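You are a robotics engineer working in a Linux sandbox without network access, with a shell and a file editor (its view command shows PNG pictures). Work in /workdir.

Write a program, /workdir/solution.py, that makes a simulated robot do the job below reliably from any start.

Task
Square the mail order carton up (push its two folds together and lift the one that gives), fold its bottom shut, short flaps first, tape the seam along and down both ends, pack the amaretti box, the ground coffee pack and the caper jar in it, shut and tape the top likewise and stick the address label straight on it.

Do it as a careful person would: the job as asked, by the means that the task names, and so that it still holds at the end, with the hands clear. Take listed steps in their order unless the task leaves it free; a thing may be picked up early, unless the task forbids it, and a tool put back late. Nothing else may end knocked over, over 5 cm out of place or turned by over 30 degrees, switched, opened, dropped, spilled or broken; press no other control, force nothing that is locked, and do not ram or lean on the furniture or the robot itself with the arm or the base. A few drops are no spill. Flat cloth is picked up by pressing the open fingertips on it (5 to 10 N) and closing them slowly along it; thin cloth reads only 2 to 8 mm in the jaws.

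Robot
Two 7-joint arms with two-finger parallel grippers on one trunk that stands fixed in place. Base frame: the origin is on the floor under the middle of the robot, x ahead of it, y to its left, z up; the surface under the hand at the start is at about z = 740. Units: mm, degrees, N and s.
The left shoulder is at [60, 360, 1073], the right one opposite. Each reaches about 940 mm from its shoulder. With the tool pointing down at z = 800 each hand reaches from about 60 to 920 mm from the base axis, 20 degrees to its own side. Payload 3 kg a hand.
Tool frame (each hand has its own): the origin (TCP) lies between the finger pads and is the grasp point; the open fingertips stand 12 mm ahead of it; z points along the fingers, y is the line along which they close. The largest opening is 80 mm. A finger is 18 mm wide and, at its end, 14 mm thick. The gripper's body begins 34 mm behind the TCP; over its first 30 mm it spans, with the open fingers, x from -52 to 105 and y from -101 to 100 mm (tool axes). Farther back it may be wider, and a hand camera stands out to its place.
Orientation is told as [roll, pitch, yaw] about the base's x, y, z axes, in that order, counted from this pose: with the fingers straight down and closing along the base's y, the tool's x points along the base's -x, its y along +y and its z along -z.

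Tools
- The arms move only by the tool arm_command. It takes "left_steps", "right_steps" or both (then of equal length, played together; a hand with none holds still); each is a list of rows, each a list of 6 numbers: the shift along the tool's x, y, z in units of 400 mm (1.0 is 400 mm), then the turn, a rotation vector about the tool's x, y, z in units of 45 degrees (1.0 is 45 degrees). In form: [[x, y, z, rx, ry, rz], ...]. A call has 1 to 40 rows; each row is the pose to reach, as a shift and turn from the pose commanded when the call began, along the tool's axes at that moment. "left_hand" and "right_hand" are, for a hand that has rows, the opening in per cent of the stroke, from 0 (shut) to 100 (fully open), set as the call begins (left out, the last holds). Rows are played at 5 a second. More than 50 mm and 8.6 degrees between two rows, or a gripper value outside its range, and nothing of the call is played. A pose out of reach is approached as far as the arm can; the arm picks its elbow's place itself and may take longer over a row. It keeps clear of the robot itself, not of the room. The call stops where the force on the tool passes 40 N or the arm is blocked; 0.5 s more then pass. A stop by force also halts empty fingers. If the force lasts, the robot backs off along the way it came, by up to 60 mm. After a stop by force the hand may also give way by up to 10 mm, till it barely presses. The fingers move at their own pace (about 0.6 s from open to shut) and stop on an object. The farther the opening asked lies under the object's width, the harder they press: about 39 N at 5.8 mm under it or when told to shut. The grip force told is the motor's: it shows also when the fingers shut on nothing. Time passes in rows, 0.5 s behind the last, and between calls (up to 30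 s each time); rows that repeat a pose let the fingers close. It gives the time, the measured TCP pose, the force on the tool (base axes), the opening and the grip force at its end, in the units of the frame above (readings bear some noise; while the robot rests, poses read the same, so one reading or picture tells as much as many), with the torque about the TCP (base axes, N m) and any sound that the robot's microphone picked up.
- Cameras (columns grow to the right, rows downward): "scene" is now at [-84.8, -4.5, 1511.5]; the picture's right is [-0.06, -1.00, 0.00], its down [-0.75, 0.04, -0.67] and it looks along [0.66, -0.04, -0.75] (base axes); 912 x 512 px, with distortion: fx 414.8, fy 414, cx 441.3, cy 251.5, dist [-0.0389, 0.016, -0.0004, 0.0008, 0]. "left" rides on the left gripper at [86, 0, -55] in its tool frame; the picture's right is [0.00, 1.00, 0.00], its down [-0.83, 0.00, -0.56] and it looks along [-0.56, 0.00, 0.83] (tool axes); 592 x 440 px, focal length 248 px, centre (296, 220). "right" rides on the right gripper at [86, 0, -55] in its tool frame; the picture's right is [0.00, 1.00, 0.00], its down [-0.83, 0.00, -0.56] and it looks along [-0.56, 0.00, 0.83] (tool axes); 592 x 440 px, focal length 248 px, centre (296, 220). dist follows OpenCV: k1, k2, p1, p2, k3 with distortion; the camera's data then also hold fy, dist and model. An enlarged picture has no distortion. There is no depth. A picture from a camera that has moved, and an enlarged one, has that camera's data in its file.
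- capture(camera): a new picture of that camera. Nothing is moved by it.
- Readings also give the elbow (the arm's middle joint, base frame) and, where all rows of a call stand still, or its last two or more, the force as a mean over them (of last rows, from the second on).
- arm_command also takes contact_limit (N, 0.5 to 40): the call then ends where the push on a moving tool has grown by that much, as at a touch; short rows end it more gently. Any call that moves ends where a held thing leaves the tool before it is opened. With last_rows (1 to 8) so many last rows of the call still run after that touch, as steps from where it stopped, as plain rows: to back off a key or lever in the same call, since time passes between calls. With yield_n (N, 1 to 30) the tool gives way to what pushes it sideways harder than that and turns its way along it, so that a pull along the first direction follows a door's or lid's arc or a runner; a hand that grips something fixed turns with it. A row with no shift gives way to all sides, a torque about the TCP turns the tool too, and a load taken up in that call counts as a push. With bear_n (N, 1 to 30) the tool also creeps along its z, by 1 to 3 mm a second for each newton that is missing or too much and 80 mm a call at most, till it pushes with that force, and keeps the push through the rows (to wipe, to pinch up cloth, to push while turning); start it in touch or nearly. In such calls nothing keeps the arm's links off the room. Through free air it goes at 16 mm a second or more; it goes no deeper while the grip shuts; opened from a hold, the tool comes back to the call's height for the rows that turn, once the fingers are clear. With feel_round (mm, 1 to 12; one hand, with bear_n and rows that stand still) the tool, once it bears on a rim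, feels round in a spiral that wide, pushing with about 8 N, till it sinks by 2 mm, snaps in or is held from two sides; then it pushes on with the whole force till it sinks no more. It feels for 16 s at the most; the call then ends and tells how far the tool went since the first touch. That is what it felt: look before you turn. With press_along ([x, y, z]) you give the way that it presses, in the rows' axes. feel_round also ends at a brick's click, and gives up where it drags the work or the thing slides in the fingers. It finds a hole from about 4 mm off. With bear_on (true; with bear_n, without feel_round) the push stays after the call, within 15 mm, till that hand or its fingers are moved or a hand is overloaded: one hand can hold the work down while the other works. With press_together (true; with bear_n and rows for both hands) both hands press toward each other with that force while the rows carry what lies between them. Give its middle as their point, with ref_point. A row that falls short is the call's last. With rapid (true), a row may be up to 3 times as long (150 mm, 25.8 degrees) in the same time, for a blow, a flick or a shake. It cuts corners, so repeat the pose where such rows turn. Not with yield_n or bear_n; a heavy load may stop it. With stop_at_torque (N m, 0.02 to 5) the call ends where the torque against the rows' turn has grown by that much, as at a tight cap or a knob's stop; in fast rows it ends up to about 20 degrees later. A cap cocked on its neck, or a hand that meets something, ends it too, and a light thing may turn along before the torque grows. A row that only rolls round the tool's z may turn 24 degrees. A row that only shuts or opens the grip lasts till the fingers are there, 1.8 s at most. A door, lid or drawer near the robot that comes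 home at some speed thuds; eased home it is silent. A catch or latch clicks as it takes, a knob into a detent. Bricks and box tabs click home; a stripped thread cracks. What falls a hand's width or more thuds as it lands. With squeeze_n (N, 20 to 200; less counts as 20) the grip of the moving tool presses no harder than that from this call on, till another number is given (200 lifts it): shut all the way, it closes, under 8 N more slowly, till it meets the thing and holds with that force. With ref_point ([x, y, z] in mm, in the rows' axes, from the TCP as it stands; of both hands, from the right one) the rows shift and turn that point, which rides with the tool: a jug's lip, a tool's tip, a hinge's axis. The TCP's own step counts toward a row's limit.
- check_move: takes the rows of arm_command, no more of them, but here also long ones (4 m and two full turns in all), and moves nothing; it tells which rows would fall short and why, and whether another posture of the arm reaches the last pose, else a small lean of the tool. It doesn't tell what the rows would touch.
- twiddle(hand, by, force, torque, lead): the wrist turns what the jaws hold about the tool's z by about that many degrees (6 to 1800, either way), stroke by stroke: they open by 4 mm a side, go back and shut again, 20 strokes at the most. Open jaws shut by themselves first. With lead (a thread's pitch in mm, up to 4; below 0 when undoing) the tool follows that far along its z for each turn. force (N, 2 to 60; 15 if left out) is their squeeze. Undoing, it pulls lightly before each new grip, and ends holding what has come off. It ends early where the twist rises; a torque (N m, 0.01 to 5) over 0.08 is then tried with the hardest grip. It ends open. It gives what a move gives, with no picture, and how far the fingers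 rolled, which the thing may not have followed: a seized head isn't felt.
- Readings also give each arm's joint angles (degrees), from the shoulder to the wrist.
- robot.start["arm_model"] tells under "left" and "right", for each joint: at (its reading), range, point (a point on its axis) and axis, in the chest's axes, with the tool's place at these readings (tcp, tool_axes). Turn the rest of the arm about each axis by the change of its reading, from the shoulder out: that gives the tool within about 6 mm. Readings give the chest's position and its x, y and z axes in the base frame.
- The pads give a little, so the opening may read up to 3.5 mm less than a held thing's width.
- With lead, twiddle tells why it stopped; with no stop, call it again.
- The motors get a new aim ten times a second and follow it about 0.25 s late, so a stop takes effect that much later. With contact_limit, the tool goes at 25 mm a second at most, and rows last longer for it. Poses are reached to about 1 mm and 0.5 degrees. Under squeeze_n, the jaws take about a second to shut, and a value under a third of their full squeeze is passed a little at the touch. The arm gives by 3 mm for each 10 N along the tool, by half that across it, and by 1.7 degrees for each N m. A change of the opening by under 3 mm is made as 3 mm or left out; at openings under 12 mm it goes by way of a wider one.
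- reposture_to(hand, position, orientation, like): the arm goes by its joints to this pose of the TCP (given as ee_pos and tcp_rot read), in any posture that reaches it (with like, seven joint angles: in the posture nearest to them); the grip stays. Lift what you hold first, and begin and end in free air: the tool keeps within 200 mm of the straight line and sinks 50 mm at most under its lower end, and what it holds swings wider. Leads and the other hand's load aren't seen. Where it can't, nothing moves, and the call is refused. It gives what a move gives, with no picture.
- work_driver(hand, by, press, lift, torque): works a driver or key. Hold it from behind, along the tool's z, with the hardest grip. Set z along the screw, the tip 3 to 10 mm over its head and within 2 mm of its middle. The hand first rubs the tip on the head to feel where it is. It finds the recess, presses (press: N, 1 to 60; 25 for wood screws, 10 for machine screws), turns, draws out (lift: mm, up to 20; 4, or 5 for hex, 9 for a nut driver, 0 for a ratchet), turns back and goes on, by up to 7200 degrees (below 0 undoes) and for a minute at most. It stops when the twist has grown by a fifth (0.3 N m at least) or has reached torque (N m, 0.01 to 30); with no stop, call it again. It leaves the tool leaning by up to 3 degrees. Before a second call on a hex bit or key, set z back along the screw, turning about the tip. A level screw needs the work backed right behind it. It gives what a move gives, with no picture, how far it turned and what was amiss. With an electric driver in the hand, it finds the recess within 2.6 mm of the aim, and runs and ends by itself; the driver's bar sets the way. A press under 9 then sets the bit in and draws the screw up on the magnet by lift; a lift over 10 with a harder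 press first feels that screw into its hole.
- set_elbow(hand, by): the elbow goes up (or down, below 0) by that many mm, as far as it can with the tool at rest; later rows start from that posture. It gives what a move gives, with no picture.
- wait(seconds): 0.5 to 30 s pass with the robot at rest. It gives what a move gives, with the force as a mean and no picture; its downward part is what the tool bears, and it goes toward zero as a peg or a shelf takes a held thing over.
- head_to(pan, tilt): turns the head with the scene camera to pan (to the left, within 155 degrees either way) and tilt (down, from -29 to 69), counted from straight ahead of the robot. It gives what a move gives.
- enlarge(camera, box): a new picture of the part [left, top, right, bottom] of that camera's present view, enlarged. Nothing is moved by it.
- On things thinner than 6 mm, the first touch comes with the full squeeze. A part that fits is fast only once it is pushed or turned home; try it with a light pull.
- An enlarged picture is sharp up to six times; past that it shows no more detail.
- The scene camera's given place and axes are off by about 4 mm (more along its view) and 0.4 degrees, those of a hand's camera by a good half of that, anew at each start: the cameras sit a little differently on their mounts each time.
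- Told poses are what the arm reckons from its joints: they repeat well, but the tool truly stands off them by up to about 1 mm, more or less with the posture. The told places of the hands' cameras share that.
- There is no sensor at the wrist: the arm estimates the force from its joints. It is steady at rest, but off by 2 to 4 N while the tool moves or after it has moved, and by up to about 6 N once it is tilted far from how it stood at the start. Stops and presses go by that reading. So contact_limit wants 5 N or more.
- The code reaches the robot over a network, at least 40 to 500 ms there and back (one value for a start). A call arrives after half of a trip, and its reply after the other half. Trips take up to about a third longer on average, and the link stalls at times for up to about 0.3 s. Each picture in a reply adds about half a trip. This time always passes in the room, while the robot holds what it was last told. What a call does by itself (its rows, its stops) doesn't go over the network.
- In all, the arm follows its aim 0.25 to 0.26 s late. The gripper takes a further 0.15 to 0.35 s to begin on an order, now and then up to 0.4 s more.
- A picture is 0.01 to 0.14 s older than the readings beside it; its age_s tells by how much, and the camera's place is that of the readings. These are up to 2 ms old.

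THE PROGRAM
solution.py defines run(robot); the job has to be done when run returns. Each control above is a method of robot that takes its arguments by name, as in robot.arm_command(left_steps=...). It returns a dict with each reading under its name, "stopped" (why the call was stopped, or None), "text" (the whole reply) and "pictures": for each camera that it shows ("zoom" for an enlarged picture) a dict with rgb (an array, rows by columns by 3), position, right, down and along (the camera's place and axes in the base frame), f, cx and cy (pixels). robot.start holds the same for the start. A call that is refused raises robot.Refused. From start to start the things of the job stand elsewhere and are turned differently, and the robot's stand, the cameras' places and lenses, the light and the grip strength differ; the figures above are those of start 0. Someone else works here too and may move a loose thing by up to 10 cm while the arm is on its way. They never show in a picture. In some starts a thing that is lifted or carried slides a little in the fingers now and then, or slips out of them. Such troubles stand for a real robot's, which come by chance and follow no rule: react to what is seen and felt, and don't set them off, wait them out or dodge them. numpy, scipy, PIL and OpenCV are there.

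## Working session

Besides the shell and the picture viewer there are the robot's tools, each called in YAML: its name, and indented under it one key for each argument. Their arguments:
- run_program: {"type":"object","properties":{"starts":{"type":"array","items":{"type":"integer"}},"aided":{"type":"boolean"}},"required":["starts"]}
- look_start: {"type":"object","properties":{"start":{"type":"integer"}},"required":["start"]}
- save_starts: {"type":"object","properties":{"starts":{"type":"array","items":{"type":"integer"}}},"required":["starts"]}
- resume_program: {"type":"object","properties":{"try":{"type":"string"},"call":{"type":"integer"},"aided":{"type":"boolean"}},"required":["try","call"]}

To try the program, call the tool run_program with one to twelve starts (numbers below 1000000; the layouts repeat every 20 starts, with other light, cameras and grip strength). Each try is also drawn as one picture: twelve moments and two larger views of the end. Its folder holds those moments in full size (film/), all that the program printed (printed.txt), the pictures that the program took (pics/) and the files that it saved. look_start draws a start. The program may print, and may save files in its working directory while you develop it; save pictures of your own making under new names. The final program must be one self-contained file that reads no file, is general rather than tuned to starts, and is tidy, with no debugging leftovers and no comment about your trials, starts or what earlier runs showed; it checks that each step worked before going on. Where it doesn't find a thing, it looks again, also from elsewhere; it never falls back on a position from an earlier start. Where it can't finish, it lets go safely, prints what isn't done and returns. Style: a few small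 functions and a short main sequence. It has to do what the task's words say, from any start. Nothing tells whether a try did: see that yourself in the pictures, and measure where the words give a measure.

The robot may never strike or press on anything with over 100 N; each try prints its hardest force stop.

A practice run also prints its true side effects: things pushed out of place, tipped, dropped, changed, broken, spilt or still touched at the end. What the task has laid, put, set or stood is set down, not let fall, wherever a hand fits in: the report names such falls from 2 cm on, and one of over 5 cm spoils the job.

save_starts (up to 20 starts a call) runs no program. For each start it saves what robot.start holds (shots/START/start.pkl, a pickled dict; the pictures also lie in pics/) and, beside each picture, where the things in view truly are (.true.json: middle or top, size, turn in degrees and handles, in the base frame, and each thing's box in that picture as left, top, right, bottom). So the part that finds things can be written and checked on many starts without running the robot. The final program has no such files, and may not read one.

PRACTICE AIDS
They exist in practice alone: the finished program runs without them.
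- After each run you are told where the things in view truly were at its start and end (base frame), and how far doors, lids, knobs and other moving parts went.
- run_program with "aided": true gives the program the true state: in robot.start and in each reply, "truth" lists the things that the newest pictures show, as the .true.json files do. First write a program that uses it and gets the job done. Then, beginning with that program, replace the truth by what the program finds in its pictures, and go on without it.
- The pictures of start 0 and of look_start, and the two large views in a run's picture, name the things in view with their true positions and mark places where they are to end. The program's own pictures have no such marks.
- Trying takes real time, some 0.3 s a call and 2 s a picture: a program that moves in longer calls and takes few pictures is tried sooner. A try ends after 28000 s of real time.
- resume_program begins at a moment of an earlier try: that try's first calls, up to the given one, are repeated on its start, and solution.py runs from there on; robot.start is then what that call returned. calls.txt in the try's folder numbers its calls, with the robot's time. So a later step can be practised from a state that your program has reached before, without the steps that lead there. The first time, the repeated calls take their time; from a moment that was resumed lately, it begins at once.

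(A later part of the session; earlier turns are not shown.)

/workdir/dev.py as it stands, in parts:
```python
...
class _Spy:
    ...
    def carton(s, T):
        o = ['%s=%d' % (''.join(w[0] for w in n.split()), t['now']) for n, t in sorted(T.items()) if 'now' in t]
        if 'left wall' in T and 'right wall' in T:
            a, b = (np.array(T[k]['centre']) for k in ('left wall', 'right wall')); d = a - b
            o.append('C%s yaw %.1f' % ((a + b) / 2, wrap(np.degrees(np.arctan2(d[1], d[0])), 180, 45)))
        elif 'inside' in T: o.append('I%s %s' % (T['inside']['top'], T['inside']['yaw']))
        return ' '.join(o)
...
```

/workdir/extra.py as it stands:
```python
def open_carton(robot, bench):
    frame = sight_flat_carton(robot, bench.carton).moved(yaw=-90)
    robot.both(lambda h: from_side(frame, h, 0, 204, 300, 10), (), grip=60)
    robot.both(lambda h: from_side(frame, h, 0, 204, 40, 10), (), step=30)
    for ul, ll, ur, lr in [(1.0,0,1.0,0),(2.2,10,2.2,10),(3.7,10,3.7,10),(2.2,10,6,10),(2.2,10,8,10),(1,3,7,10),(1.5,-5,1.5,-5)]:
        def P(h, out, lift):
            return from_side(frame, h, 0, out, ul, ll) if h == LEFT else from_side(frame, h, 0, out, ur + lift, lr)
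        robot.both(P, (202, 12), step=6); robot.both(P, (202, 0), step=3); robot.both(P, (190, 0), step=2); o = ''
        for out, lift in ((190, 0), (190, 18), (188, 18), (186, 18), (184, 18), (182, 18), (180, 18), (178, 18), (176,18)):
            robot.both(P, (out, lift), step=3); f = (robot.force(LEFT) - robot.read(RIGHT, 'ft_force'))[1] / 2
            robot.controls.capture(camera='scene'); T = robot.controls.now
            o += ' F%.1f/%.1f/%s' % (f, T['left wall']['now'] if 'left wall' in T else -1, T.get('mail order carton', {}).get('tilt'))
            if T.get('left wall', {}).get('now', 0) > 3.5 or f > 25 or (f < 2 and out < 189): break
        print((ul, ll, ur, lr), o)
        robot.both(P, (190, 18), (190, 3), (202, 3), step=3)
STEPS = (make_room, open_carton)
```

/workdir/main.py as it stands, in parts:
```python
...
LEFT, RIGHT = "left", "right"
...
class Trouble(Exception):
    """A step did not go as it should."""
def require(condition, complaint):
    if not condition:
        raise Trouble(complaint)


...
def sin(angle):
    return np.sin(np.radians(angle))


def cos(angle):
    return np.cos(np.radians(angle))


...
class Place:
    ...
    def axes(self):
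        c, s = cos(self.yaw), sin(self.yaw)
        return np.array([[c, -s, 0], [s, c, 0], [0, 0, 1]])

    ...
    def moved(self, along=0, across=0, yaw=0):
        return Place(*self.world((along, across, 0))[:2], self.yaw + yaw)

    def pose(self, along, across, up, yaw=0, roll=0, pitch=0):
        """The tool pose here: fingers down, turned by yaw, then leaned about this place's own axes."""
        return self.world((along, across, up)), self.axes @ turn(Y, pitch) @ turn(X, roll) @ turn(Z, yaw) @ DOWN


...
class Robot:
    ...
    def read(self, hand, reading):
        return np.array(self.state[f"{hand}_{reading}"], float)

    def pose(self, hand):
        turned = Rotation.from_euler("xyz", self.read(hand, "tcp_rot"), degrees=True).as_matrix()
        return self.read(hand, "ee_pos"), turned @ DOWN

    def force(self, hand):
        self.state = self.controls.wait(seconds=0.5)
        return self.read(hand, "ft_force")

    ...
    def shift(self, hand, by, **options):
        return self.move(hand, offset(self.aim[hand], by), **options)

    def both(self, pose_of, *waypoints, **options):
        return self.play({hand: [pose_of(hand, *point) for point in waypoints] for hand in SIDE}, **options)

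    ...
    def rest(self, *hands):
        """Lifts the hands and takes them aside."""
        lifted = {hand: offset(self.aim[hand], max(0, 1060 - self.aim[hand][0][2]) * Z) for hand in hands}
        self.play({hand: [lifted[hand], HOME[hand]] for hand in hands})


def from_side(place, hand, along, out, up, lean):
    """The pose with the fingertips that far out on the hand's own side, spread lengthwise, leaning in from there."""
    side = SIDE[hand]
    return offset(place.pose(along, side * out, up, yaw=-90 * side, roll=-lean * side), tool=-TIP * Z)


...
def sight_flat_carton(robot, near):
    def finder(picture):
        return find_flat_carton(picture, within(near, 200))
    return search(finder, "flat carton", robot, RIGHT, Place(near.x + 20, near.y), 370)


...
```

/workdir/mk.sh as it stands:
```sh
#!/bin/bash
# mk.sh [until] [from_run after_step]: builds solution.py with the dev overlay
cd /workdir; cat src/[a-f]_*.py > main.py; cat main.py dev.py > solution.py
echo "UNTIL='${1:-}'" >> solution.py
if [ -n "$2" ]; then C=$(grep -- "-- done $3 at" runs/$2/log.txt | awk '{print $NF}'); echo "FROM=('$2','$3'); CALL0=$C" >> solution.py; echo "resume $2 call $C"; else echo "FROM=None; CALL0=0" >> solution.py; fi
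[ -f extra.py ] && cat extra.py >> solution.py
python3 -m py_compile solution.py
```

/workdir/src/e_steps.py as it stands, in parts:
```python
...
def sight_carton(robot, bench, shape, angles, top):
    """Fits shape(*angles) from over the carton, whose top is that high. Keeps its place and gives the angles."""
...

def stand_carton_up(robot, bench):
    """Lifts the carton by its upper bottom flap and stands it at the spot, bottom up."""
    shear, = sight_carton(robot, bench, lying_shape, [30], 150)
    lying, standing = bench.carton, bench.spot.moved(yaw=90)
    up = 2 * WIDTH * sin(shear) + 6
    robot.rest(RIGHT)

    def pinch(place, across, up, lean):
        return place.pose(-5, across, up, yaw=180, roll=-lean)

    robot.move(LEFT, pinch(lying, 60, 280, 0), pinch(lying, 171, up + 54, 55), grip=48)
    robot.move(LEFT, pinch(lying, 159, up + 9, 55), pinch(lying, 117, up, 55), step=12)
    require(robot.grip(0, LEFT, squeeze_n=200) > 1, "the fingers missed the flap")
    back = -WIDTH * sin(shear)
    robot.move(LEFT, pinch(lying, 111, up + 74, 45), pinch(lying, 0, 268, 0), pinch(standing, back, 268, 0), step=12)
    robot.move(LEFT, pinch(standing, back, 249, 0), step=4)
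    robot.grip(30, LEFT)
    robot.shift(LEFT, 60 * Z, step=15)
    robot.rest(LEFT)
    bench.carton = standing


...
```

resume_program:
  try: "045_start9"
  call: 22
  aided: true

```text
start 9: the program ran to its end; ended at 185 s after 135 calls; force stops 1, the hardest at 40 N; side effects: none; picture: runs/047_start9/film.png
truly, at the start (base frame, mm): mail order carton middle [560.0, -135.0, 742.0], turned -90.0 degrees; amaretti box middle [468.0, 77.0, 765.0], turned 88.0 degrees; mail order carton inside top [510.0, -135.0, 818.0], turned -90.0 degrees; ground coffee pack middle [444.0, 243.0, 762.0], turned -133.0 degrees; caper jar middle [576.0, 191.0, 770.0], turned 104.0 degrees; address label middle [665.0, 150.0, 815.0], turned -90.0 degrees; label feeder middle [691.0, 150.0, 777.0], turned -90.0 degrees; mail order carton back bottom flap middle [466.0, -285.0, 751.0], turned to 0.0 degrees (shut 90.0, open 0.0); mail order carton back wall middle [560.0, -285.0, 751.0], turned to 178.0 degrees (shut 90.0, open 0.0); mail order carton front bottom flap middle [466.0, -135.0, 742.0], turned to 0.0 degrees (shut 90.0, open 0.0); mail order carton left bottom flap middle [470.0, -100.0, 748.0], turned to 0.0 degrees (shut 90.0, open 0.0); mail order carton left wall middle [560.0, -100.0, 748.0], turned to 2.0 degrees (shut 90.0, open 0.0); mail order carton back top flap middle [654.0, -285.0, 751.0], turned to 0.0 degrees (shut 90.0, open 0.0); mail order carton front top flap middle [654.0, -135.0, 742.0], turned to 0.0 degrees (shut 90.0, open 0.0); mail order carton left top flap middle [650.0, -100.0, 748.0], turned to 0.0 degrees (shut 90.0, open 0.0)
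truly, at the end (base frame, mm): mail order carton middle [555.0, -137.0, 742.0], turned -90.0 degrees; amaretti box middle [609.0, 340.0, 765.0], turned -180.0 degrees; mail order carton inside top [505.0, -137.0, 818.0], turned -90.0 degrees; ground coffee pack middle [444.0, 243.0, 762.0], turned -133.0 degrees; caper jar middle [576.0, 191.0, 770.0], turned 104.0 degrees; address label middle [665.0, 150.0, 815.0], turned -90.0 degrees; mail order carton left wall middle [555.0, -102.0, 748.0], turned to 2.0 degrees (shut 90.0, open 0.0); mail order carton right wall middle [554.0, -322.0, 744.0], turned to 2.0 degrees (shut 90.0, open 0.0); mail order carton left top flap middle [645.0, -102.0, 748.0], turned to 0.1 degrees (shut 90.0, open 0.0); mail order carton back wall middle [554.0, -287.0, 751.0], turned to 178.0 degrees (shut 90.0, open 0.0); mail order carton right top flap middle [644.0, -322.0, 744.0], turned to 0.0 degrees (shut 90.0, open 0.0); mail order carton left bottom flap middle [465.0, -101.0, 748.0], turned to 0.0 degrees (shut 90.0, open 0.0); mail order carton right bottom flap middle [464.0, -322.0, 744.0], turned to -0.0 degrees (shut 90.0, open 0.0); mail order carton back top flap middle [648.0, -287.0, 751.0], turned to 0.1 degrees (shut 90.0, open 0.0); mail order carton front top flap middle [649.0, -137.0, 742.0], turned to 0.1 degrees (shut 90.0, open 0.0); mail order carton back bottom flap middle [461.0, -286.0, 751.0], turned to 0.1 degrees (shut 90.0, open 0.0)
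truly, parts that move: mail order carton back bottom flap turns from 90 (shut) to 0 (open) degrees: 0 at the start, 0 to 0.1 on the way, 0.1 at the end; mail order carton back wall turns from 90 (shut) to 0 (open) degrees: 178 at the start, 170.9 to 178 on the way, 178 at the end; mail order carton front bottom flap turns from 90 (shut) to 0 (open) degrees: 0 at the start, 0 to 0.1 on the way, 0.1 at the end; mail order carton left bottom flap turns from 90 (shut) to 0 (open) degrees: 0 at the start, 0 to 0 on the way, 0 at the end; mail order carton left wall turns from 90 (shut) to 0 (open) degrees: 2 at the start, 2 to 9.1 on the way, 2 at the end; mail order carton back top flap turns from 90 (shut) to 0 (open) degrees: 0 at the start, 0 to 0.1 on the way, 0.1 at the end; mail order carton front top flap turns from 90 (shut) to 0 (open) degrees: 0 at the start, 0 to 0.1 on the way, 0.1 at the end; mail order carton left top flap turns from 90 (shut) to 0 (open) degrees: 0 at the start, 0 to 0.1 on the way, 0.1 at the end
(1.0, 0, 1.0, 0)  F8.7/2.0/0 F7.8/2.0/3 F11.4/2.0/3 F15.9/2.0/3 F21.3/2.2/2 F25.5/2.2/2
(2.2, 10, 2.2, 10)  F7.6/2.0/0 F6.5/2.0/3 F9.3/2.0/3 F13.7/2.0/3 F18.3/2.0/3 F33.6/2.0/3
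(3.7, 10, 3.7, 10)  F9.1/2.0/0 F10.1/2.0/3 F14.2/2.0/3 F18.0/2.0/3 F23.2/2.0/3 F25.9/2.0/3
(2.2, 10, 6, 10)  F8.6/2.0/0 F7.0/2.0/3 F10.3/7.7/0
(2.2, 10, 8, 10)  F6.9/2.0/0 F-0.3/2.0/0 F0.0/2.0/0
(1, 3, 7, 10)  F6.3/2.0/0 F6.5/2.0/3 F10.1/2.1/3 F13.1/9.1/0
(1.5, -5, 1.5, -5)  F9.7/2.0/0 F9.5/2.0/3 F13.0/2.0/3 F17.0/2.0/3 F20.8/2.0/3 F25.3/2.0/3
FAILED in open_carton call 156 Trouble('the arm was stopped: stopped in row 3 (left hand): the force on the tool passed its limit at 40 N (the readings are from after the stop); the commanded pose is now the measured one')
clock 184.7 real 186 s
```

```bash
cd /workdir && rm extra.py && python3 - <<'EOF'
import re
s=open('src/e_steps.py').read()
a=s.index('def open_carton'); b=s.index('def stand_carton_up')
s=s[:a]+'''def open_carton(robot, bench):
    """Pushes the two folds together and lifts the right one, till the creases keep the carton ajar."""
    catch = 6.3  # the height at which the right fingertips' edge gets between the two layers

    def at_fold(hand, out, angle, up=0):
        if hand == LEFT:
            lean = np.interp(angle, (35, 50), (10, 24))
            return from_side(frame, hand, 0, out, 0.7 + 9 * sin(lean) + up, lean)
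        return from_side(frame, hand, 0, out - 152 * (cos(2) - cos(angle)), catch + 152 * (sin(angle) - sin(2)) + up, 10)

    for _ in range(6):
        bench.carton = sight_flat_carton(robot, bench.carton)
        frame = bench.carton.moved(yaw=-90)
        robot.both(at_fold, (204, 2, 300), (204, 2, 75), grip=60)
        robot.both(at_fold, (204, 2, 18), step=12)
        robot.both(at_fold, (204, 2), (190, 2), (190, 9), (184, 9), step=2.5)
        robot.both(at_fold, (184, 12), (186, 16), (190, 25), (192, 35), step=6)
        push = (robot.force(LEFT) - robot.read(RIGHT, "ft_force")) @ frame.axes[:, 1] / 2
        if 3 < push < 15:
            break
        robot.both(at_fold, (190, 20), (190, 4), (204, 4), step=6)
        robot.both(at_fold, (215, 4, 300))
        robot.rest(LEFT)
        catch += 0.9 if push > 9 else -0.9
    else:
        raise Trouble("the carton's fold does not give")
    robot.both(at_fold, *[(192, angle) for angle in range(38, 83, 4)], step=11)
    robot.shift(RIGHT, frame.axes @ (0, -12, 12), step=4)
    robot.shift(RIGHT, frame.axes @ (0, -80, 30), step=8)
    robot.shift(LEFT, frame.axes @ (0, 20, 100), step=20)
    robot.rest(LEFT)
    bench.carton = bench.carton.moved(11)
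    shear, = sight_carton(robot, bench, lying_shape, [30], 150)
    require(shear > 18, "the carton fell flat again")


'''+s[b:]
open('src/e_steps.py','w').write(s)
EOF
./mk.sh fold_bottom 045_start9 make_room
```

```text
resume 045_start9 call 22
```

resume_program:
  try: "045_start9"
  call: 22
  aided: true

```text
start 9: the program ran to its end; ended at 224 s after 65 calls; force stops 0; side effects: none; picture: runs/048_start9/film.png
truly, at the start (base frame, mm): mail order carton middle [560.0, -135.0, 742.0], turned -90.0 degrees; amaretti box middle [468.0, 77.0, 765.0], turned 88.0 degrees; mail order carton inside top [510.0, -135.0, 818.0], turned -90.0 degrees; ground coffee pack middle [444.0, 243.0, 762.0], turned -133.0 degrees; caper jar middle [576.0, 191.0, 770.0], turned 104.0 degrees; address label middle [665.0, 150.0, 815.0], turned -90.0 degrees; label feeder middle [691.0, 150.0, 777.0], turned -90.0 degrees; mail order carton back bottom flap middle [466.0, -285.0, 751.0], turned to 0.0 degrees (shut 90.0, open 0.0); mail order carton back wall middle [560.0, -285.0, 751.0], turned to 178.0 degrees (shut 90.0, open 0.0); mail order carton front bottom flap middle [466.0, -135.0, 742.0], turned to 0.0 degrees (shut 90.0, open 0.0); mail order carton left bottom flap middle [470.0, -100.0, 748.0], turned to 0.0 degrees (shut 90.0, open 0.0); mail order carton left wall middle [560.0, -100.0, 748.0], turned to 2.0 degrees (shut 90.0, open 0.0); mail order carton back top flap middle [654.0, -285.0, 751.0], turned to 0.0 degrees (shut 90.0, open 0.0); mail order carton front top flap middle [654.0, -135.0, 742.0], turned to 0.0 degrees (shut 90.0, open 0.0); mail order carton left top flap middle [650.0, -100.0, 748.0], turned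 to 0.0 degrees (shut 90.0, open 0.0)
truly, at the end (base frame, mm): mail order carton middle [540.0, -103.0, 871.0], turned 176.0 degrees; amaretti box middle [609.0, 340.0, 765.0], turned -180.0 degrees; mail order carton inside top [534.0, -180.0, 921.0], turned 176.0 degrees; ground coffee pack middle [444.0, 243.0, 762.0], turned -133.0 degrees; caper jar middle [576.0, 191.0, 770.0], turned 104.0 degrees; address label middle [665.0, 150.0, 815.0], turned -90.0 degrees; mail order carton back bottom flap middle [523.0, -230.0, 955.0], turned to 42.9 degrees (shut 90.0, open 0.0); mail order carton back wall middle [521.0, -256.0, 871.0], turned to 92.6 degrees (shut 90.0, open 0.0); mail order carton right bottom flap middle [457.0, -175.0, 923.0], turned to 90.8 degrees (shut 90.0, open 0.0); mail order carton left bottom flap middle [604.0, -183.0, 924.0], turned to 88.7 degrees (shut 90.0, open 0.0); mail order carton front bottom flap middle [538.0, -129.0, 955.0], turned to 42.4 degrees (shut 90.0, open 0.0); mail order carton right wall middle [419.0, -171.0, 871.0], turned to 87.4 degrees (shut 90.0, open 0.0); mail order carton left wall middle [642.0, -188.0, 871.0], turned to 87.4 degrees (shut 90.0, open 0.0); mail order carton back top flap middle [521.0, -255.0, 778.0], turned to 0.8 degrees (shut 90.0, open 0.0); mail order carton right top flap middle [420.0, -171.0, 782.0], turned to 0.9 degrees (shut 90.0, open 0.0); mail order carton left top flap middle [643.0, -188.0, 782.0], turned to -1.3 degrees (shut 90.0, open 0.0)
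truly, parts that move: mail order carton back bottom flap turns from 90 (shut) to 0 (open) degrees: 0 at the start, -12.8 to 87.4 on the way, 42.9 at the end; mail order carton back wall turns from 90 (shut) to 0 (open) degrees: 178 at the start, 45 to 178 on the way, 92.6 at the end; mail order carton front bottom flap turns from 90 (shut) to 0 (open) degrees: 0 at the start, -2.1 to 86.1 on the way, 42.4 at the end; mail order carton left bottom flap turns from 90 (shut) to 0 (open) degrees: 0 at the start, 0 to 168.2 on the way, 88.7 at the end; mail order carton left wall turns from 90 (shut) to 0 (open) degrees: 2 at the start, 2 to 135 on the way, 87.4 at the end; mail order carton back top flap turns from 90 (shut) to 0 (open) degrees: 0 at the start, -0.8 to 0.9 on the way, 0.8 at the end; mail order carton front top flap turns from 90 (shut) to 0 (open) degrees: 0 at the start, 0 to 2.3 on the way, 1.1 at the end; mail order carton left top flap turns from 90 (shut) to 0 (open) degrees: 0 at the start, -1.8 to 0 on the way, -1.3 at the end
reached fold_bottom call 87
clock 223.7 real 167 s
```

```bash
cd /workdir && cut -c1-215 runs/048_start9/log.txt | sed 's/  */ /g'
```

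```text
== open_carton
[23] search:469 t=44 r p[ 581.6 -208.5 1109.7] r[0 0 0] F[-1. -0.4 0.2] T[ 0 -9 -15] o80.1 
[24] picture right bbf=0 btf=0 bw=178 fbf=0 ftf=0 lbf=0 ltf=0 lw=2 I[510.0, -135.0, 818.0] -90.0
 saw flat carton (562.8 -210.2 90.1) err 2.8 -0.2 0.1 match 0.99
[25] open_carton:690 t=49 l p[560.5 -3.6 828.6] r[ 0 -10 -90] F[ 0.3 0.4 -0.2] T[ 1 -1 23] o59.7 | r p[ 562.2 -415.6 833.5] r[ 0 -10 90] F[-0.9 -0.8 0.7] T[-11 6 -7] o60.0 
[26] open_carton:691 t=51 l p[560.4 -3.3 772. ] r[ 0 -10 -90] F[ 0.8 0.7 -0.3] T[ 6 2 27] o59.7 | r p[ 561.6 -416.4 777.2] r[ 0 -10 90] F[0. 1. 0.7] T[ -8 16 -18] o60.0 
[27] open_carton:692 t=57 l p[562.1 -13.9 753.7] r[ 0 -9 -90] F[-1.8 21.4 4.1] T[ 15 -22 10] o59.7 | r p[ 562.2 -402.2 778.7] r[ 0 -10 90] F[ -1.5 -18.2 1.4] T[-23 -2 -10] o60.0 
[28] open_carton:693 t=60 l p[562.2 -18.9 753.6] r[ 0 -10 -90] F[-0.2 15.3 0.2] T[-11 -38 26] o59.7 | r p[ 563.3 -380.9 843. ] r[ 0 -10 90] F[ 0.1 -9.3 3.3] T[-21 2 1] o60.0 
[29] open_carton:694 t=61 l p[562. -19. 753.6] r[ 0 -10 -90] F[ 0.8 14.4 -0.6] T[-13 3 25] o59.7 | r p[ 563.1 -380.9 843.1] r[ 0 -10 90] F[ 0.4 -9. 3.1] T[-21 12 3] o60.0 
[30] open_carton:703 t=64 l p[561.5 -20.9 754.9] r[ 0 -25 -90] F[ 1. 5.3 -0.8] T[-16 -28 21] o59.7 | r p[ 562.5 -274.2 904.3] r[ 0 -10 90] F[-1.4 -3.4 3.5] T[ -3 -17 -22] o60.0 
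[31] open_carton:704 t=66 r p[ 562.6 -285.1 916.1] r[ 0 -10 90] F[-2.1 -0.5 1.3] T[-24 -6 -19] o60.0 
[32] open_carton:705 t=68 r p[ 562.2 -364.2 945.5] r[ 0 -10 90] F[-1.3 1.7 -1.1] T[-15 1 -21] o60.0 
[33] open_carton:706 t=70 l p[560.7 -3.8 855.4] r[ 0 -25 -90] F[0.4 0.5 0.4] T[ -7 -27 22] o59.7 
[34] rest:412 t=75 l p[ 448.9 420.8 1100.7] r[0 0 0] F[-0.8 -0.2 -0.1] T[ 17 -28 12] o59.7 
[35] search:469 t=78 r p[ 542.3 -198.1 1100. ] r[0 0 0] F[-1.3 -1.9 1.1] T[ 20 -13 -18] o60.0 
[36] picture right bbf=0 btf=0 bw=141 fbf=0 ftf=0 lbf=0 ltf=0 lw=38 I[510.0, -153.0, 819.0] -90.0
 saw carton (559.8 -208.2 90.1) [40.2] match 0.98
-- done open_carton at call 36
== stand_carton_up
[37] search:469 t=80 r p[ 539.8 -206.4 1099.9] r[0 0 0] F[ 0.2 -0.4 1.2] T[ 4 10 -20] o60.0 
[38] picture right bbf=0 btf=0 bw=141 fbf=0 ftf=0 lbf=0 ltf=0 lw=38 I[510.0, -153.0, 819.0] -90.0
 saw carton (559.5 -209.2 90.1) [39.6] match 0.98
[39] rest:412 t=82 r p[ 449.1 -558.8 1100.8] r[0 0 0] F[-0.6 0.9 0.2] T[-2 9 -5] o60.0 
[40] stand_carton_up:723 t=88 l p[ 390. -213.9 898.4] r[ 55 0 -90] F[0.1 0.8 0.4] T[-8 4 37] o47.7 
[41] stand_carton_up:724 t=90 l p[ 443. -214.2 843.9] r[ 55 0 -90] F[-1.7 1. -0.2] T[ 0 -21 22] o47.7 
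[42] stand_carton_up:725 t=93 l p[ 443. -214.2 844.4] r[ 56 0 -90] F[-1.2 0.4 1. ] T[ 4 -57 9] o3.6 
[43] stand_carton_up:727 t=98 l p[ 595.2 -189.6 1007.6] r[ 0 0 -90] F[-1.5 0.4 -0.3] T[ -3 -46 32] o3.3 
[44] stand_carton_up:728 t=100 l p[ 595.3 -189.2 991.6] r[ 0 0 -90] F[0.3 0.6 6.4] T[ 12 -33 17] o3.3 
[45] stand_carton_up:729 t=102 l p[ 595.3 -189.1 991.7] r[ 0 0 -90] F[-0.2 0.7 2.5] T[ 8 -30 16] o30.3 
[46] stand_carton_up:730 t=104 l p[ 594.5 -189.1 1049.4] r[ 0 0 -90] F[-0.1 -0.8 -1.7] T[ 23 -22 23] o30.3 
[47] rest:412 t=108 l p[ 448.9 419.6 1100.2] r[0 0 0] F[-0.4 -0.4 1.1] T[ 8 -21 13] o30.3 
-- done stand_carton_up at call 47
== square_carton
[48] search:469 t=111 r p[ 525.4 -182.9 1212. ] r[0 0 0] F[0.4 2. 1.4] T[-19 10 -18] o60.0 
[49] picture right bbf=0 btf=0 bw=152 fbf=0 ftf=1 lbf=0 lw=27 rbf=0 rtf=1 rw=27 C[ 558.5 -178. 871. ] yaw 89.7
 saw carton (559.2 -176.2 90.2) [28.3] match 0.96
[50] square_carton:746 t=115 l p[ 569.5 -73.8 1060.2] r[ 0 0 -61] F[0.6 0.2 0.3] T[ 13 -19 8] o24.3 | r p[ 550.4 -276.2 1060.5] r[ 0 0 -62] F[-1.8 2. 1.5] T[-19 -7 -20] o24.0 
[51] square_carton:747 t=117 l p[ 569. -74.6 1024.8] r[ 0 0 -61] F[-1.4 -0.7 1.2] T[ 14 -32 22] o24.3 | r p[ 550. -276.3 1025.5] r[ 0 0 -62] F[-1.9 1. 1.8] T[-13 -14 -19] o24.0 
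[52] square_carton:748 t=119 l p[568.9 -74.6 983.4] r[ 0 0 -61] F[0. 0.7 1. ] T[ -4 -16 28] o24.3 | r p[ 550.2 -276. 983.1] r[ 0 0 -62] F[-0.9 0.6 -0.3] T[ -2 1 -14] o24.0 
[53] square_carton:749 t=120 l p[566.5 -75.9 983. ] r[ 0 0 -62] F[-0.3 1.6 1.4] T[ 4 -24 27] o3.3 | r p[ 553.1 -274.9 983.2] r[ 0 0 -62] F[-0.6 -1.6 -0.3] T[-10 5 -10] o3.3 
[54] square_carton:750 t=123 l p[566.4 -76. 983. ] r[ 0 0 -62] F[-0.3 1.8 1.3] T[ 9 -23 27] o3.3 | r p[ 553.1 -274.9 983.1] r[ 0 0 -62] F[-0.6 -1.8 -0.3] T[-18 4 -10] o3.3 
[55] square_carton:751 t=131 l p[598.7 -62.7 994.4] r[ 0 0 33] F[-6.8 -2.4 0.6] T[ 5 -34 -32] o4.2 | r p[ 518.5 -289. 995.9] r[ 0 0 33] F[ 4.9 4.5 -0.5] T[-25 5 -78] o3.9 
[56] square_carton:751 t=134 l p[589.9 -68. 995. ] r[ 0 0 -9] F[1.9 2.4 0.2] T[ 16 8 -19] o3.3 | r p[ 529.1 -283.6 995. ] r[ 0 0 -9] F[-0.8 -1.6 0. ] T[-16 -6 -12] o3.3 
[57] square_carton:752 t=135 l p[590. -67.5 984.5] r[ 0 0 -9] F[-0.7 1.1 0.6] T[ 9 -20 22] o3.3 | r p[ 529.3 -283.2 985.3] r[ 0 0 -9] F[-0.1 -0.1 0.2] T[-6 7 -4] o3.3 
[58] square_carton:753 t=138 l p[589.9 -67.5 984.5] r[ 0 0 -9] F[-0.8 0.7 1.4] T[ 0 -24 28] o30.3 | r p[ 529.4 -283.3 985.1] r[ 0 0 -9] F[-0.3 0.3 0.7] T[ -3 4 -13] o30.3 
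[59] square_carton:754 t=139 l p[ 589.5 -68. 1060.1] r[ 0 0 -9] F[-0.8 1.4 -0.3] T[ -7 -10 13] o30.3 | r p[ 528.7 -283.1 1060.2] r[ 0 0 -9] F[-2.7 0.1 0.6] T[ -1 -26 -11] o30.3 
[60] rest:412 t=142 l p[ 448.6 420.1 1100.3] r[0 0 0] F[-0.1 -0.3 0.2] T[ 10 -13 21] o30.3 
-- done square_carton at call 60
== turn_carton_to_spot
[61] search:469 t=144 r p[ 539.8 -174.9 1211.7] r[0 0 0] F[-0.2 -0.2 0.4] T[ -2 5 -22] o30.3 
[62] picture right bbf=0 btf=0 bw=90 fbf=0 ftf=1 lbf=0 lw=89 rbf=0 rtf=0 rw=89 C[ 559.5 -175.5 871. ] yaw 81.5
 saw carton (560.5 -174.2 81.8) [90.] match 0.88
[63] rest:412 t=147 r p[ 449.1 -559.1 1101.6] r[0 0 0] F[0.5 1.5 2. ] T[ -9 12 -19] o30.3 
[64] turn_carton_to_spot:768 t=151 l p[ 486.4 -163.4 1059.9] r[ 0 0 -98] F[-2.1 1.1 0.8] T[ 3 -34 15] o30.3 
[65] turn_carton_to_spot:769 t=153 l p[ 486. -163.1 985.3] r[ 0 0 -98] F[-1. 0.5 2.1] T[ -4 -23 28] o30.3 
[66] turn_carton_to_spot:770 t=156 l p[ 486.1 -163. 985.2] r[ 0 0 -98] F[-0.8 0.9 2.3] T[ -4 -23 34] o3.3 
[67] turn_carton_to_spot:771 t=161 l p[ 546.7 -107.8 1003.3] r[ 0 0 -180] F[-1.4 0.9 0. ] T[ 13 -25 24] o3.3 
[68] turn_carton_to_spot:772 t=163 l p[ 545.8 -107.2 986.9] r[ 0 0 -180] F[-0.5 -0.2 1.1] T[ 12 -39 21] o3.3 
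[69] turn_carton_to_spot:773 t=165 l p[ 545.8 -107.7 986.9] r[ 0 0 -180] F[-0.6 1.3 0.5] T[ 4 -37 19] o30.3 
[70] turn_carton_to_spot:774 t=167 l p[ 546.8 -108. 1047.1] r[ 0 0 -180] F[-1.8 0.8 0.5] T[ -5 -36 20] o30.3 
[71] rest:412 t=172 l p[ 449.2 420.6 1100.3] r[0 0 0] F[-0.8 0.1 1.4] T[ -9 -18 21] o30.3 
-- done turn_carton_to_spot at call 71
== fold_bottom
[72] search:469 t=174 r p[ 525.5 -183.3 1212.3] r[0 0 0] F[-2. -1.2 -1.8] T[ 7 -13 -25] o30.3 
[73] picture right bbf=0 btf=0 bw=99 fbf=0 ftf=1 lbf=0 lw=80 rbf=0 rtf=0 rw=80 C[ 533. -181. 871.] yaw 0.0
 saw carton (533.8 -180.2 0.1) [81.] match 0.82
[74] fold_short_flaps:786 t=180 l p[ 346.1 -174.1 1045. ] r[ 0 -18 -90] F[0.3 0.3 0.4] T[ 6 -4 11] o80.1 | r p[ 722.4 -186.6 1044.5] r[ 0 -18 90] F[-3.1 1.2 -0.8] T[-14 -13 -25] o80.1 
[75] fold_short_flaps:787 t=181 l p[ 350.3 -174.4 976.7] r[ 0 -18 -90] F[-0.4 1.4 0.9] T[-11 -42 29] o80.1 | r p[ 717.1 -186.5 975.9] r[ 0 -18 90] F[-3.9 1.6 0.2] T[-21 -36 -23] o80.1 
[76] fold_short_flaps:789 t=188 l p[ 392.1 -173.2 898.4] r[ 0 -18 -90] F[ 5.3 0.7 -0.9] T[ 1 2 24] o80.1 | r p[ 677.3 -186.6 896. ] r[ 0 -18 90] F[-4.6 0.6 -0.7] T[ -7 9 -26] o80.1 
[77] fold_short_flaps:790 t=192 l p[ 412.4 -174.7 963.9] r[ 0 -18 -90] F[-0.4 1.2 0.4] T[-17 -20 23] o80.1 | r p[ 651.5 -185.7 964.2] r[ 0 -18 90] F[-0.9 1.4 -0.4] T[-11 -5 -21] o80.1 
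[78] fold_short_flaps:791 t=195 l p[ 390.9 -26.3 1063.6] r[ 0 -18 -90] F[-0.6 0.5 0.8] T[ 5 -16 20] o80.1 | r p[ 677.7 -332.8 1064.5] r[ 0 -18 90] F[-0.3 0.9 0.9] T[-18 16 -13] o80.1 
[79] rest:412 t=199 l p[ 452.8 420. 1097.3] r[0 0 0] F[-1.4 -0.1 1.1] T[ 2 -36 16] o80.1 
[80] search:469 t=203 r p[ 514.6 -179.6 1211.4] r[0 0 0] F[0.9 0.7 0.5] T[ -4 19 -23] o80.1 
[81] picture right bbf=-1 btf=0 bw=92 fbf=-1 ftf=0 lbf=100 ltf=-1 lw=87 rbf=100 rw=87 C[ 531. -180. 871.] yaw -4.1
 saw carton (530.8 -180.2 -4.3) [] match 0.91
[82] fold_bottom:813 t=208 l p[ 542.1 -31.9 1066.7] r[ 0 -40 -94] F[0. 1.8 0.8] T[ 0 -23 19] o80.1 | r p[ 519.5 -326.6 1066.7] r[ 0 -40 86] F[-0.4 2.5 -1.7] T[ -4 7 -10] o80.1 
[83] fold_bottom:814 t=209 l p[538. -71.9 994.4] r[ 0 -40 -94] F[0.4 0.8 1. ] T[-2 -8 26] o80.1 | r p[ 521.2 -286.7 994.5] r[ 0 -40 86] F[-0.3 1.5 0.4] T[-11 -9 -18] o80.1 
[84] fold_bottom:815 t=215 l p[ 533.3 -140.3 946.5] r[ 0 -40 -94] F[2.6 2.7 7.8] T[-28 -21 22] o79.8 | r p[ 527.9 -217.8 945.4] r[ 0 -40 86] F[-2. 1.2 7.8] T[-18 5 -16] o80.1 
[85] release_long_flaps:802 t=218 l p[ 534.8 -107.4 987.2] r[ 0 -40 -94] F[-1. 1.6 -0.8] T[-20 -45 37] o80.1 | r p[ 524.5 -251.5 986.9] r[ 0 -40 86] F[-1.4 1.8 -0.4] T[-20 2 -30] o80.1 
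[86] release_long_flaps:803 t=220 l p[ 540.7 -42.5 1056.2] r[ 0 -40 -94] F[-0.5 0.7 0.6] T[ -9 -22 19] o80.1 | r p[ 519.7 -316.7 1055.9] r[ 0 -40 86] F[ 0.5 1.3 -3. ] T[ 8 17 -7] o80.1 
[87] rest:412 t=224 l p[ 449.5 420.9 1100.3] r[0 0 0] F[-0.2 -0.6 -0.1] T[ 4 -34 25] o80.1 
-- done fold_bottom at call 87
```

View /workdir/runs/048_start9/film.png

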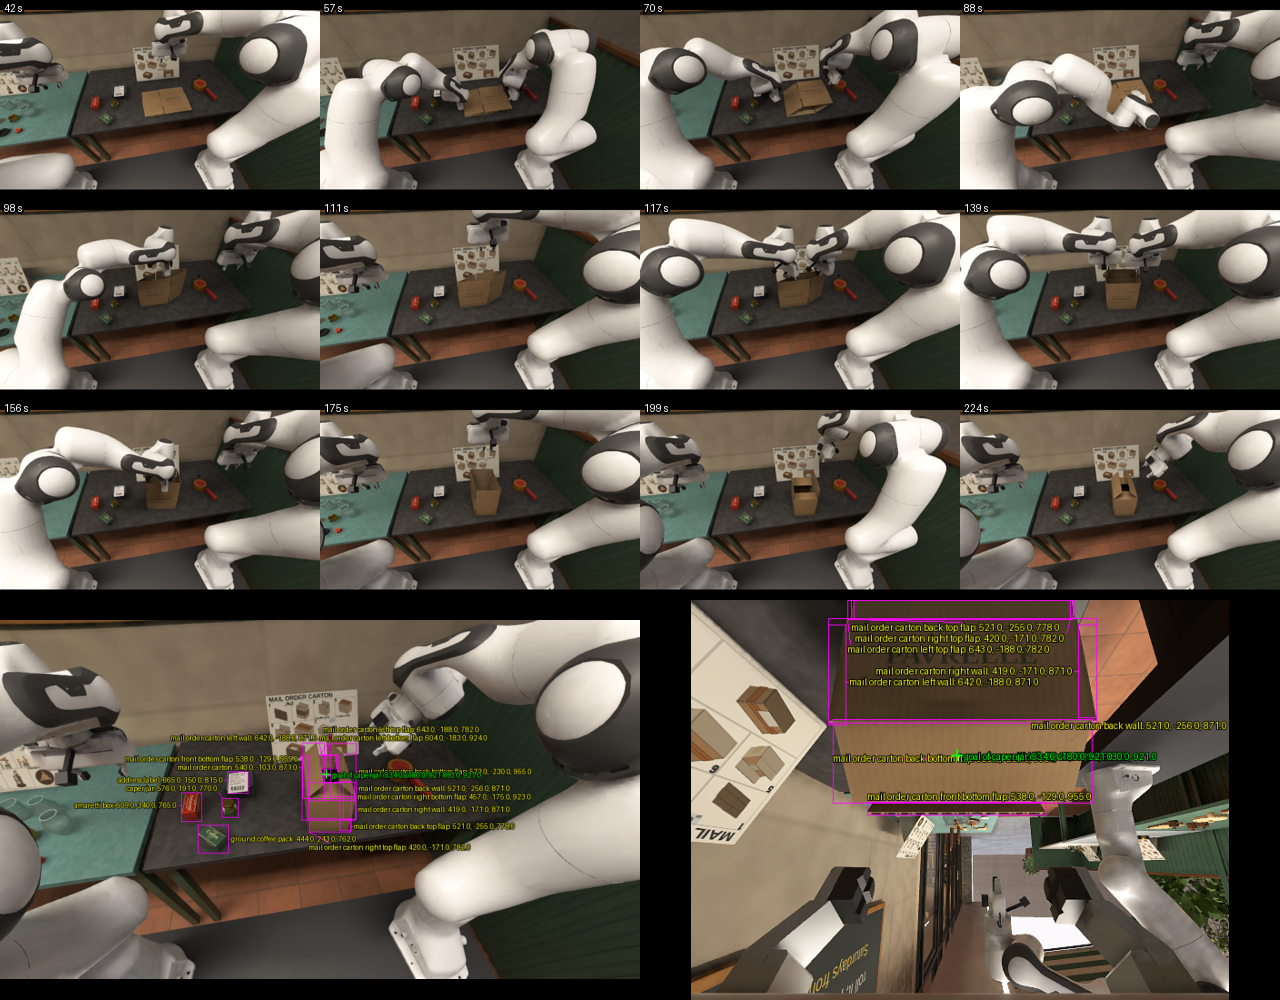

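```bash
cd /workdir && sed -i 's/if 3 < push < 15:/if 3 < push < 17:/' src/e_steps.py && cat > lg.sh <<'EOF'
#!/bin/bash
# lg.sh run [from_step] [to_step]: compact log
sed -n "/^== ${2:-}/,/^-- done ${3:-zzz}/p" /workdir/runs/$1*/log.txt | grep -v " rest:\| search:" | sed 's/  */ /g; s/\[ /[/g; s/ \]/]/g; s/\. / /g; s/\.\]/]/g; s/ t=[0-9]*//; s/the commanded pose.*//' | cut -c1-230
EOF
chmod +x lg.sh; ./mk.sh splay_top 048_start9 fold_bottom
```

```text
resume 048_start9 call 87
```

resume_program:
  try: "048_start9"
  call: 87
  aided: true

```text
start 9: the program ran to its end; ended at 309 s after 39 calls; force stops 0; side effects: parcel front bottom is still touched; parcel gun is still touched; picture: runs/049_start9/film.png
truly, at the start (base frame, mm): mail order carton middle [560.0, -135.0, 742.0], turned -90.0 degrees; amaretti box middle [468.0, 77.0, 765.0], turned 88.0 degrees; mail order carton inside top [510.0, -135.0, 818.0], turned -90.0 degrees; ground coffee pack middle [444.0, 243.0, 762.0], turned -133.0 degrees; caper jar middle [576.0, 191.0, 770.0], turned 104.0 degrees; address label middle [665.0, 150.0, 815.0], turned -90.0 degrees; label feeder middle [691.0, 150.0, 777.0], turned -90.0 degrees; mail order carton back bottom flap middle [466.0, -285.0, 751.0], turned to 0.0 degrees (shut 90.0, open 0.0); mail order carton back wall middle [560.0, -285.0, 751.0], turned to 178.0 degrees (shut 90.0, open 0.0); mail order carton front bottom flap middle [466.0, -135.0, 742.0], turned to 0.0 degrees (shut 90.0, open 0.0); mail order carton left bottom flap middle [470.0, -100.0, 748.0], turned to 0.0 degrees (shut 90.0, open 0.0); mail order carton left wall middle [560.0, -100.0, 748.0], turned to 2.0 degrees (shut 90.0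, open 0.0); mail order carton back top flap middle [654.0, -285.0, 751.0], turned to 0.0 degrees (shut 90.0, open 0.0); mail order carton front top flap middle [654.0, -135.0, 742.0], turned to 0.0 degrees (shut 90.0, open 0.0); mail order carton left top flap middle [650.0, -100.0, 748.0], turned to 0.0 degrees (shut 90.0, open 0.0)
truly, at the end (base frame, mm): mail order carton middle [541.0, -104.0, 871.0], turned 176.0 degrees; amaretti box middle [609.0, 340.0, 765.0], turned -180.0 degrees; ground coffee pack middle [444.0, 243.0, 762.0], turned -133.0 degrees; caper jar middle [576.0, 191.0, 770.0], turned 104.0 degrees; address label middle [665.0, 150.0, 815.0], turned -90.0 degrees; mail order carton front bottom flap middle [538.0, -142.0, 927.0], turned to 90.3 degrees (shut 90.0, open 0.0); red tape gun middle [372.0, -164.0, 1051.0], turned -6.0 degrees; mail order carton left bottom flap middle [606.0, -184.0, 923.0], turned to 90.0 degrees (shut 90.0, open 0.0); mail order carton back bottom flap middle [526.0, -218.0, 927.0], turned to 90.3 degrees (shut 90.0, open 0.0); mail order carton right bottom flap middle [459.0, -176.0, 923.0], turned to 90.7 degrees (shut 90.0, open 0.0); mail order carton left wall middle [644.0, -189.0, 871.0], turned to 87.4 degrees (shut 90.0, open 0.0); mail order carton front top flap middle [541.0, -105.0, 778.0], turned to 1.2 degrees (shut 90.0, open 0.0); mail order carton right wall middle [421.0, -172.0, 871.0], turned to 87.4 degrees (shut 90.0, open 0.0); mail order carton left top flap middle [645.0, -189.0, 782.0], turned to -1.3 degrees (shut 90.0, open 0.0); mail order carton back top flap middle [523.0, -256.0, 778.0], turned to 0.9 degrees (shut 90.0, open 0.0); mail order carton right top flap middle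 [421.0, -172.0, 782.0], turned to 0.8 degrees (shut 90.0, open 0.0)
truly, parts that move: mail order carton back bottom flap turns from 90 (shut) to 0 (open) degrees: 0 at the start, -12.8 to 90.3 on the way, 90.3 at the end; mail order carton back wall turns from 90 (shut) to 0 (open) degrees: 178 at the start, 45 to 178 on the way, 92.6 at the end; mail order carton front bottom flap turns from 90 (shut) to 0 (open) degrees: 0 at the start, -2.1 to 90.3 on the way, 90.3 at the end; mail order carton left bottom flap turns from 90 (shut) to 0 (open) degrees: 0 at the start, 0 to 168.2 on the way, 90 at the end; mail order carton left wall turns from 90 (shut) to 0 (open) degrees: 2 at the start, 2 to 135 on the way, 87.4 at the end; mail order carton back top flap turns from 90 (shut) to 0 (open) degrees: 0 at the start, -0.8 to 1 on the way, 0.9 at the end; mail order carton front top flap turns from 90 (shut) to 0 (open) degrees: 0 at the start, 0 to 2.3 on the way, 1.2 at the end; mail order carton left top flap turns from 90 (shut) to 0 (open) degrees: 0 at the start, -1.8 to 0 on the way, -1.3 at the end
FAILED in tape_bottom call 125 Trouble('a pose is out of reach')
clock 308.4 real 111 s
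```

```bash
cd /workdir && ./lg.sh 049 tape_bottom | head -50; tail -5 runs/049*/calls.txt | cut -c1-300
```

```text
== tape_bottom
[89] picture right bbf=42 btf=0 bw=92 fbf=42 ftf=1 lbf=88 ltf=-1 lw=87 rbf=90 rw=87 C[530.5 -179.5 871] yaw -4.4
 saw carton (530.8 -178.8 -4.9) [] match 0.94
[91] hold_long_flaps:893 l p[461.7 -173.7 1009.9] r[0 0 -5] F[-1 0.5 1.4] T[6 -34 9] o80.1 
[92] hold_long_flaps:894 l p[461.6 -172.6 980.4] r[0 0 -5] F[-1.5 -0.1 2.4] T[-11 -36 26] o80.1 
[93] hold_long_flaps:897 l p[461.7 -172.4 976.6] r[0 0 -5] F[-1.3 0.1 2.9] T[2 -31 35] o63.6 
[94] hold_long_flaps:897 l p[461.9 -173.1 970.8] r[0 0 -5] F[-1.8 0.8 6.7] T[-10 -39 29] o50.7 
[95] hold_long_flaps:897 l p[462 -173.3 962.6] r[0 0 -5] F[-1.9 1.5 8.8] T[-6 -25 12] o41.4 
[96] hold_long_flaps:897 l p[462.1 -173 953.1] r[0 0 -5] F[-0.5 -0.9 9.5] T[19 -10 25] o34.8 
[97] hold_long_flaps:897 l p[461.9 -172.9 940.9] r[0 0 -5] F[-1.7 0 12.5] T[-15 -12 19] o32.4 
[99] picture right bbf=90 btf=0 bw=92 fbf=90 ftf=1 lbf=90 ltf=-1 lw=87 I[534.0, -180.0, 921.0] 175.0
 saw tape gun (633.6 -566.2 10.2) err -0.4 -0.2 0.2 match 0.40
[100] fetch_gun:875 r p[596.4 -589 814.2] r[0 0 10] F[-1.3 -0.5 1.4] T[-4 -9 -16] o51.9 
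[101] fetch_gun:876 r p[596 -588.8 769.5] r[0 0 10] F[-0.1 -0.3 0.4] T[10 5 -21] o51.9 
[102] fetch_gun:877 r p[595.2 -588.8 769.1] r[0 0 10] F[-0.4 0.5 -0.2] T[-6 -5 -12] o21.9 
[103] fetch_gun:878 r p[596 -589.2 829.2] r[0 0 10] F[-0.9 0.7 -5] T[-18 23 -30] o21.9 
[104] fetch_gun:879 r p[596.1 -589.5 1029.4] r[0 0 10] F[-2.1 1.6 -4.3] T[-36 5 -16] o21.9 
[105] run_tape:911 r p[709.7 -194.8 1064.4] r[176 90 81] F[-3 0.1 -4.6] T[-10 12 -59] o21.9 
[106] run_tape:912 r p[692.8 -192.9 1064.3] r[-120 90 145] F[-3.4 1.5 -4] T[-8 9 -59] o21.9 
[107] run_tape:913 r p[684.6 -192.6 1065.2] r[94 89 -1] F[1.7 1.8 -3.5] T[-23 -65 -56] o21.9 
[108] run_tape:914 r p[641.4 -187.8 1129.5] r[91 80 -4] F[-2.7 0.1 -4.9] T[-4 14 -44] o21.9 
[109] run_tape:915 l p[461.9 -173 940.9] r[0 0 -5] F[-2 -0.3 14] T[2 -33 10] o32.7 | r p[641.3 -187.8 1129.8] r[91 80 -4] F[-2.6 0.3 -4.9] T[-4 15 -46] o21.9 
[110] run_tape:917 r p[640.8 -187.7 1128.1] r[91 80 -4] F[-3 0.6 -4.7] T[-10 16 -46] o21.9 
[111] run_tape:918 l p[461.9 -173 940.9] r[0 0 -5] F[-2.1 -0.1 14] T[1 -34 9] o32.7 | r p[640.9 -187.7 1128.3] r[91 80 -4] F[-3 0.6 -4.7] T[-9 16 -45] o21.9 
[112] run_tape:917 r p[641.8 -188.5 1127.4] r[91 80 -4] F[-3.3 0.6 -3.1] T[-8 18 -45] o21.9 
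[113] run_tape:918 l p[461.9 -173 940.9] r[0 0 -5] F[-1.8 -0.4 13.9] T[0 -34 8] o32.7 | r p[641.7 -188.3 1127.4] r[91 80 -4] F[-3.1 0.4 -1.5] T[-16 12 -45] o21.9 
[114] run_tape:917 r p[641.6 -188.4 1127.4] r[91 80 -4] F[-3.1 0.1 2.1] T[-16 12 -45] o21.9 
[115] run_tape:918 l p[461.9 -173 940.9] r[0 0 -5] F[-1.7 -0.3 13.7] T[-1 -34 9] o32.7 | r p[641.6 -188.5 1127.4] r[91 80 -4] F[-3.1 0.2 2.2] T[-16 12 -46] o21.9 
[116] run_tape:917 r p[642 -188.6 1127.3] r[91 80 -4] F[-4.1 0.3 6.5] T[-12 24 -49] o21.9 
[117] run_tape:918 l p[461.9 -172.9 940.9] r[0 0 -5] F[-1.6 -0.2 13.6] T[0 -33 10] o32.7 | r p[642 -188.6 1127.3] r[91 80 -4] F[-4 0.3 6.4] T[-13 22 -49] o21.9 
[118] run_tape:923 r p[603.4 -185.2 1127.4] r[92 80 -4] F[-0.1 0.9 6.6] T[-15 -7 -42] o21.9 
[119] run_tape:924 l p[460.8 -172.3 965.4] r[0 0 -5] F[-2.2 -0.8 0.1] T[2 -30 26] o33.9 
[120] run_tape:925 l p[475.8 -4 1026.1] r[0 0 -5] F[-1.2 -0.2 -0.2] T[21 -17 26] o80.1 
[121] run_tape:926 r p[438.3 -170.7 1126.8] r[91 75 -5] F[0.1 2.6 3.6] T[10 -12 -39] o21.9 
[122] run_tape:927 l p[568.9 -91.8 986.4] r[0 -40 -95] F[-0.1 0.8 0.3] T[6 -17 27] o80.1 
[123] run_tape:928 l p[565.7 -122.1 954.3] r[0 -40 -95] F[-1 2.6 0.9] T[-19 -22 57] o80.1 
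[124] run_tape:929 l p[566 -121.8 943.6] r[0 -40 -95] F[-2.5 2.4 12.7] T[3 -10 22] o79.8 
[125] run_tape:930 r p[335.1 -160.9 1077.1] r[90 55 -5] F[-5.7 1.9 -3.5] T[-15 76 -69] o22.2 
Traceback (most recent call last):
 File "solution.py", line 1159, in run
 DO(step, robot, bench)
 ~~^^^^^^^^^^^^^^^^^^^^
 File "solution.py", line 1171, in DO
 def DO(step, robot, bench): step(robot, bench)
 ~~~~^^^^^^^^^^^^^^
 File "solution.py", line 953, in tape_bottom
 tape_seam(robot, bench, FLAP)
 ~~~~~~~~~^^^^^^^^^^^^^^^^^^^^
 File "solution.py", line 948, in tape_seam
 run_tape(robot, bench.carton, rim)
122 296.6 s arm_command
123 298.2 s arm_command
124 300.6 s arm_command
125 308.4 s arm_command
126 308.5 s capture
```

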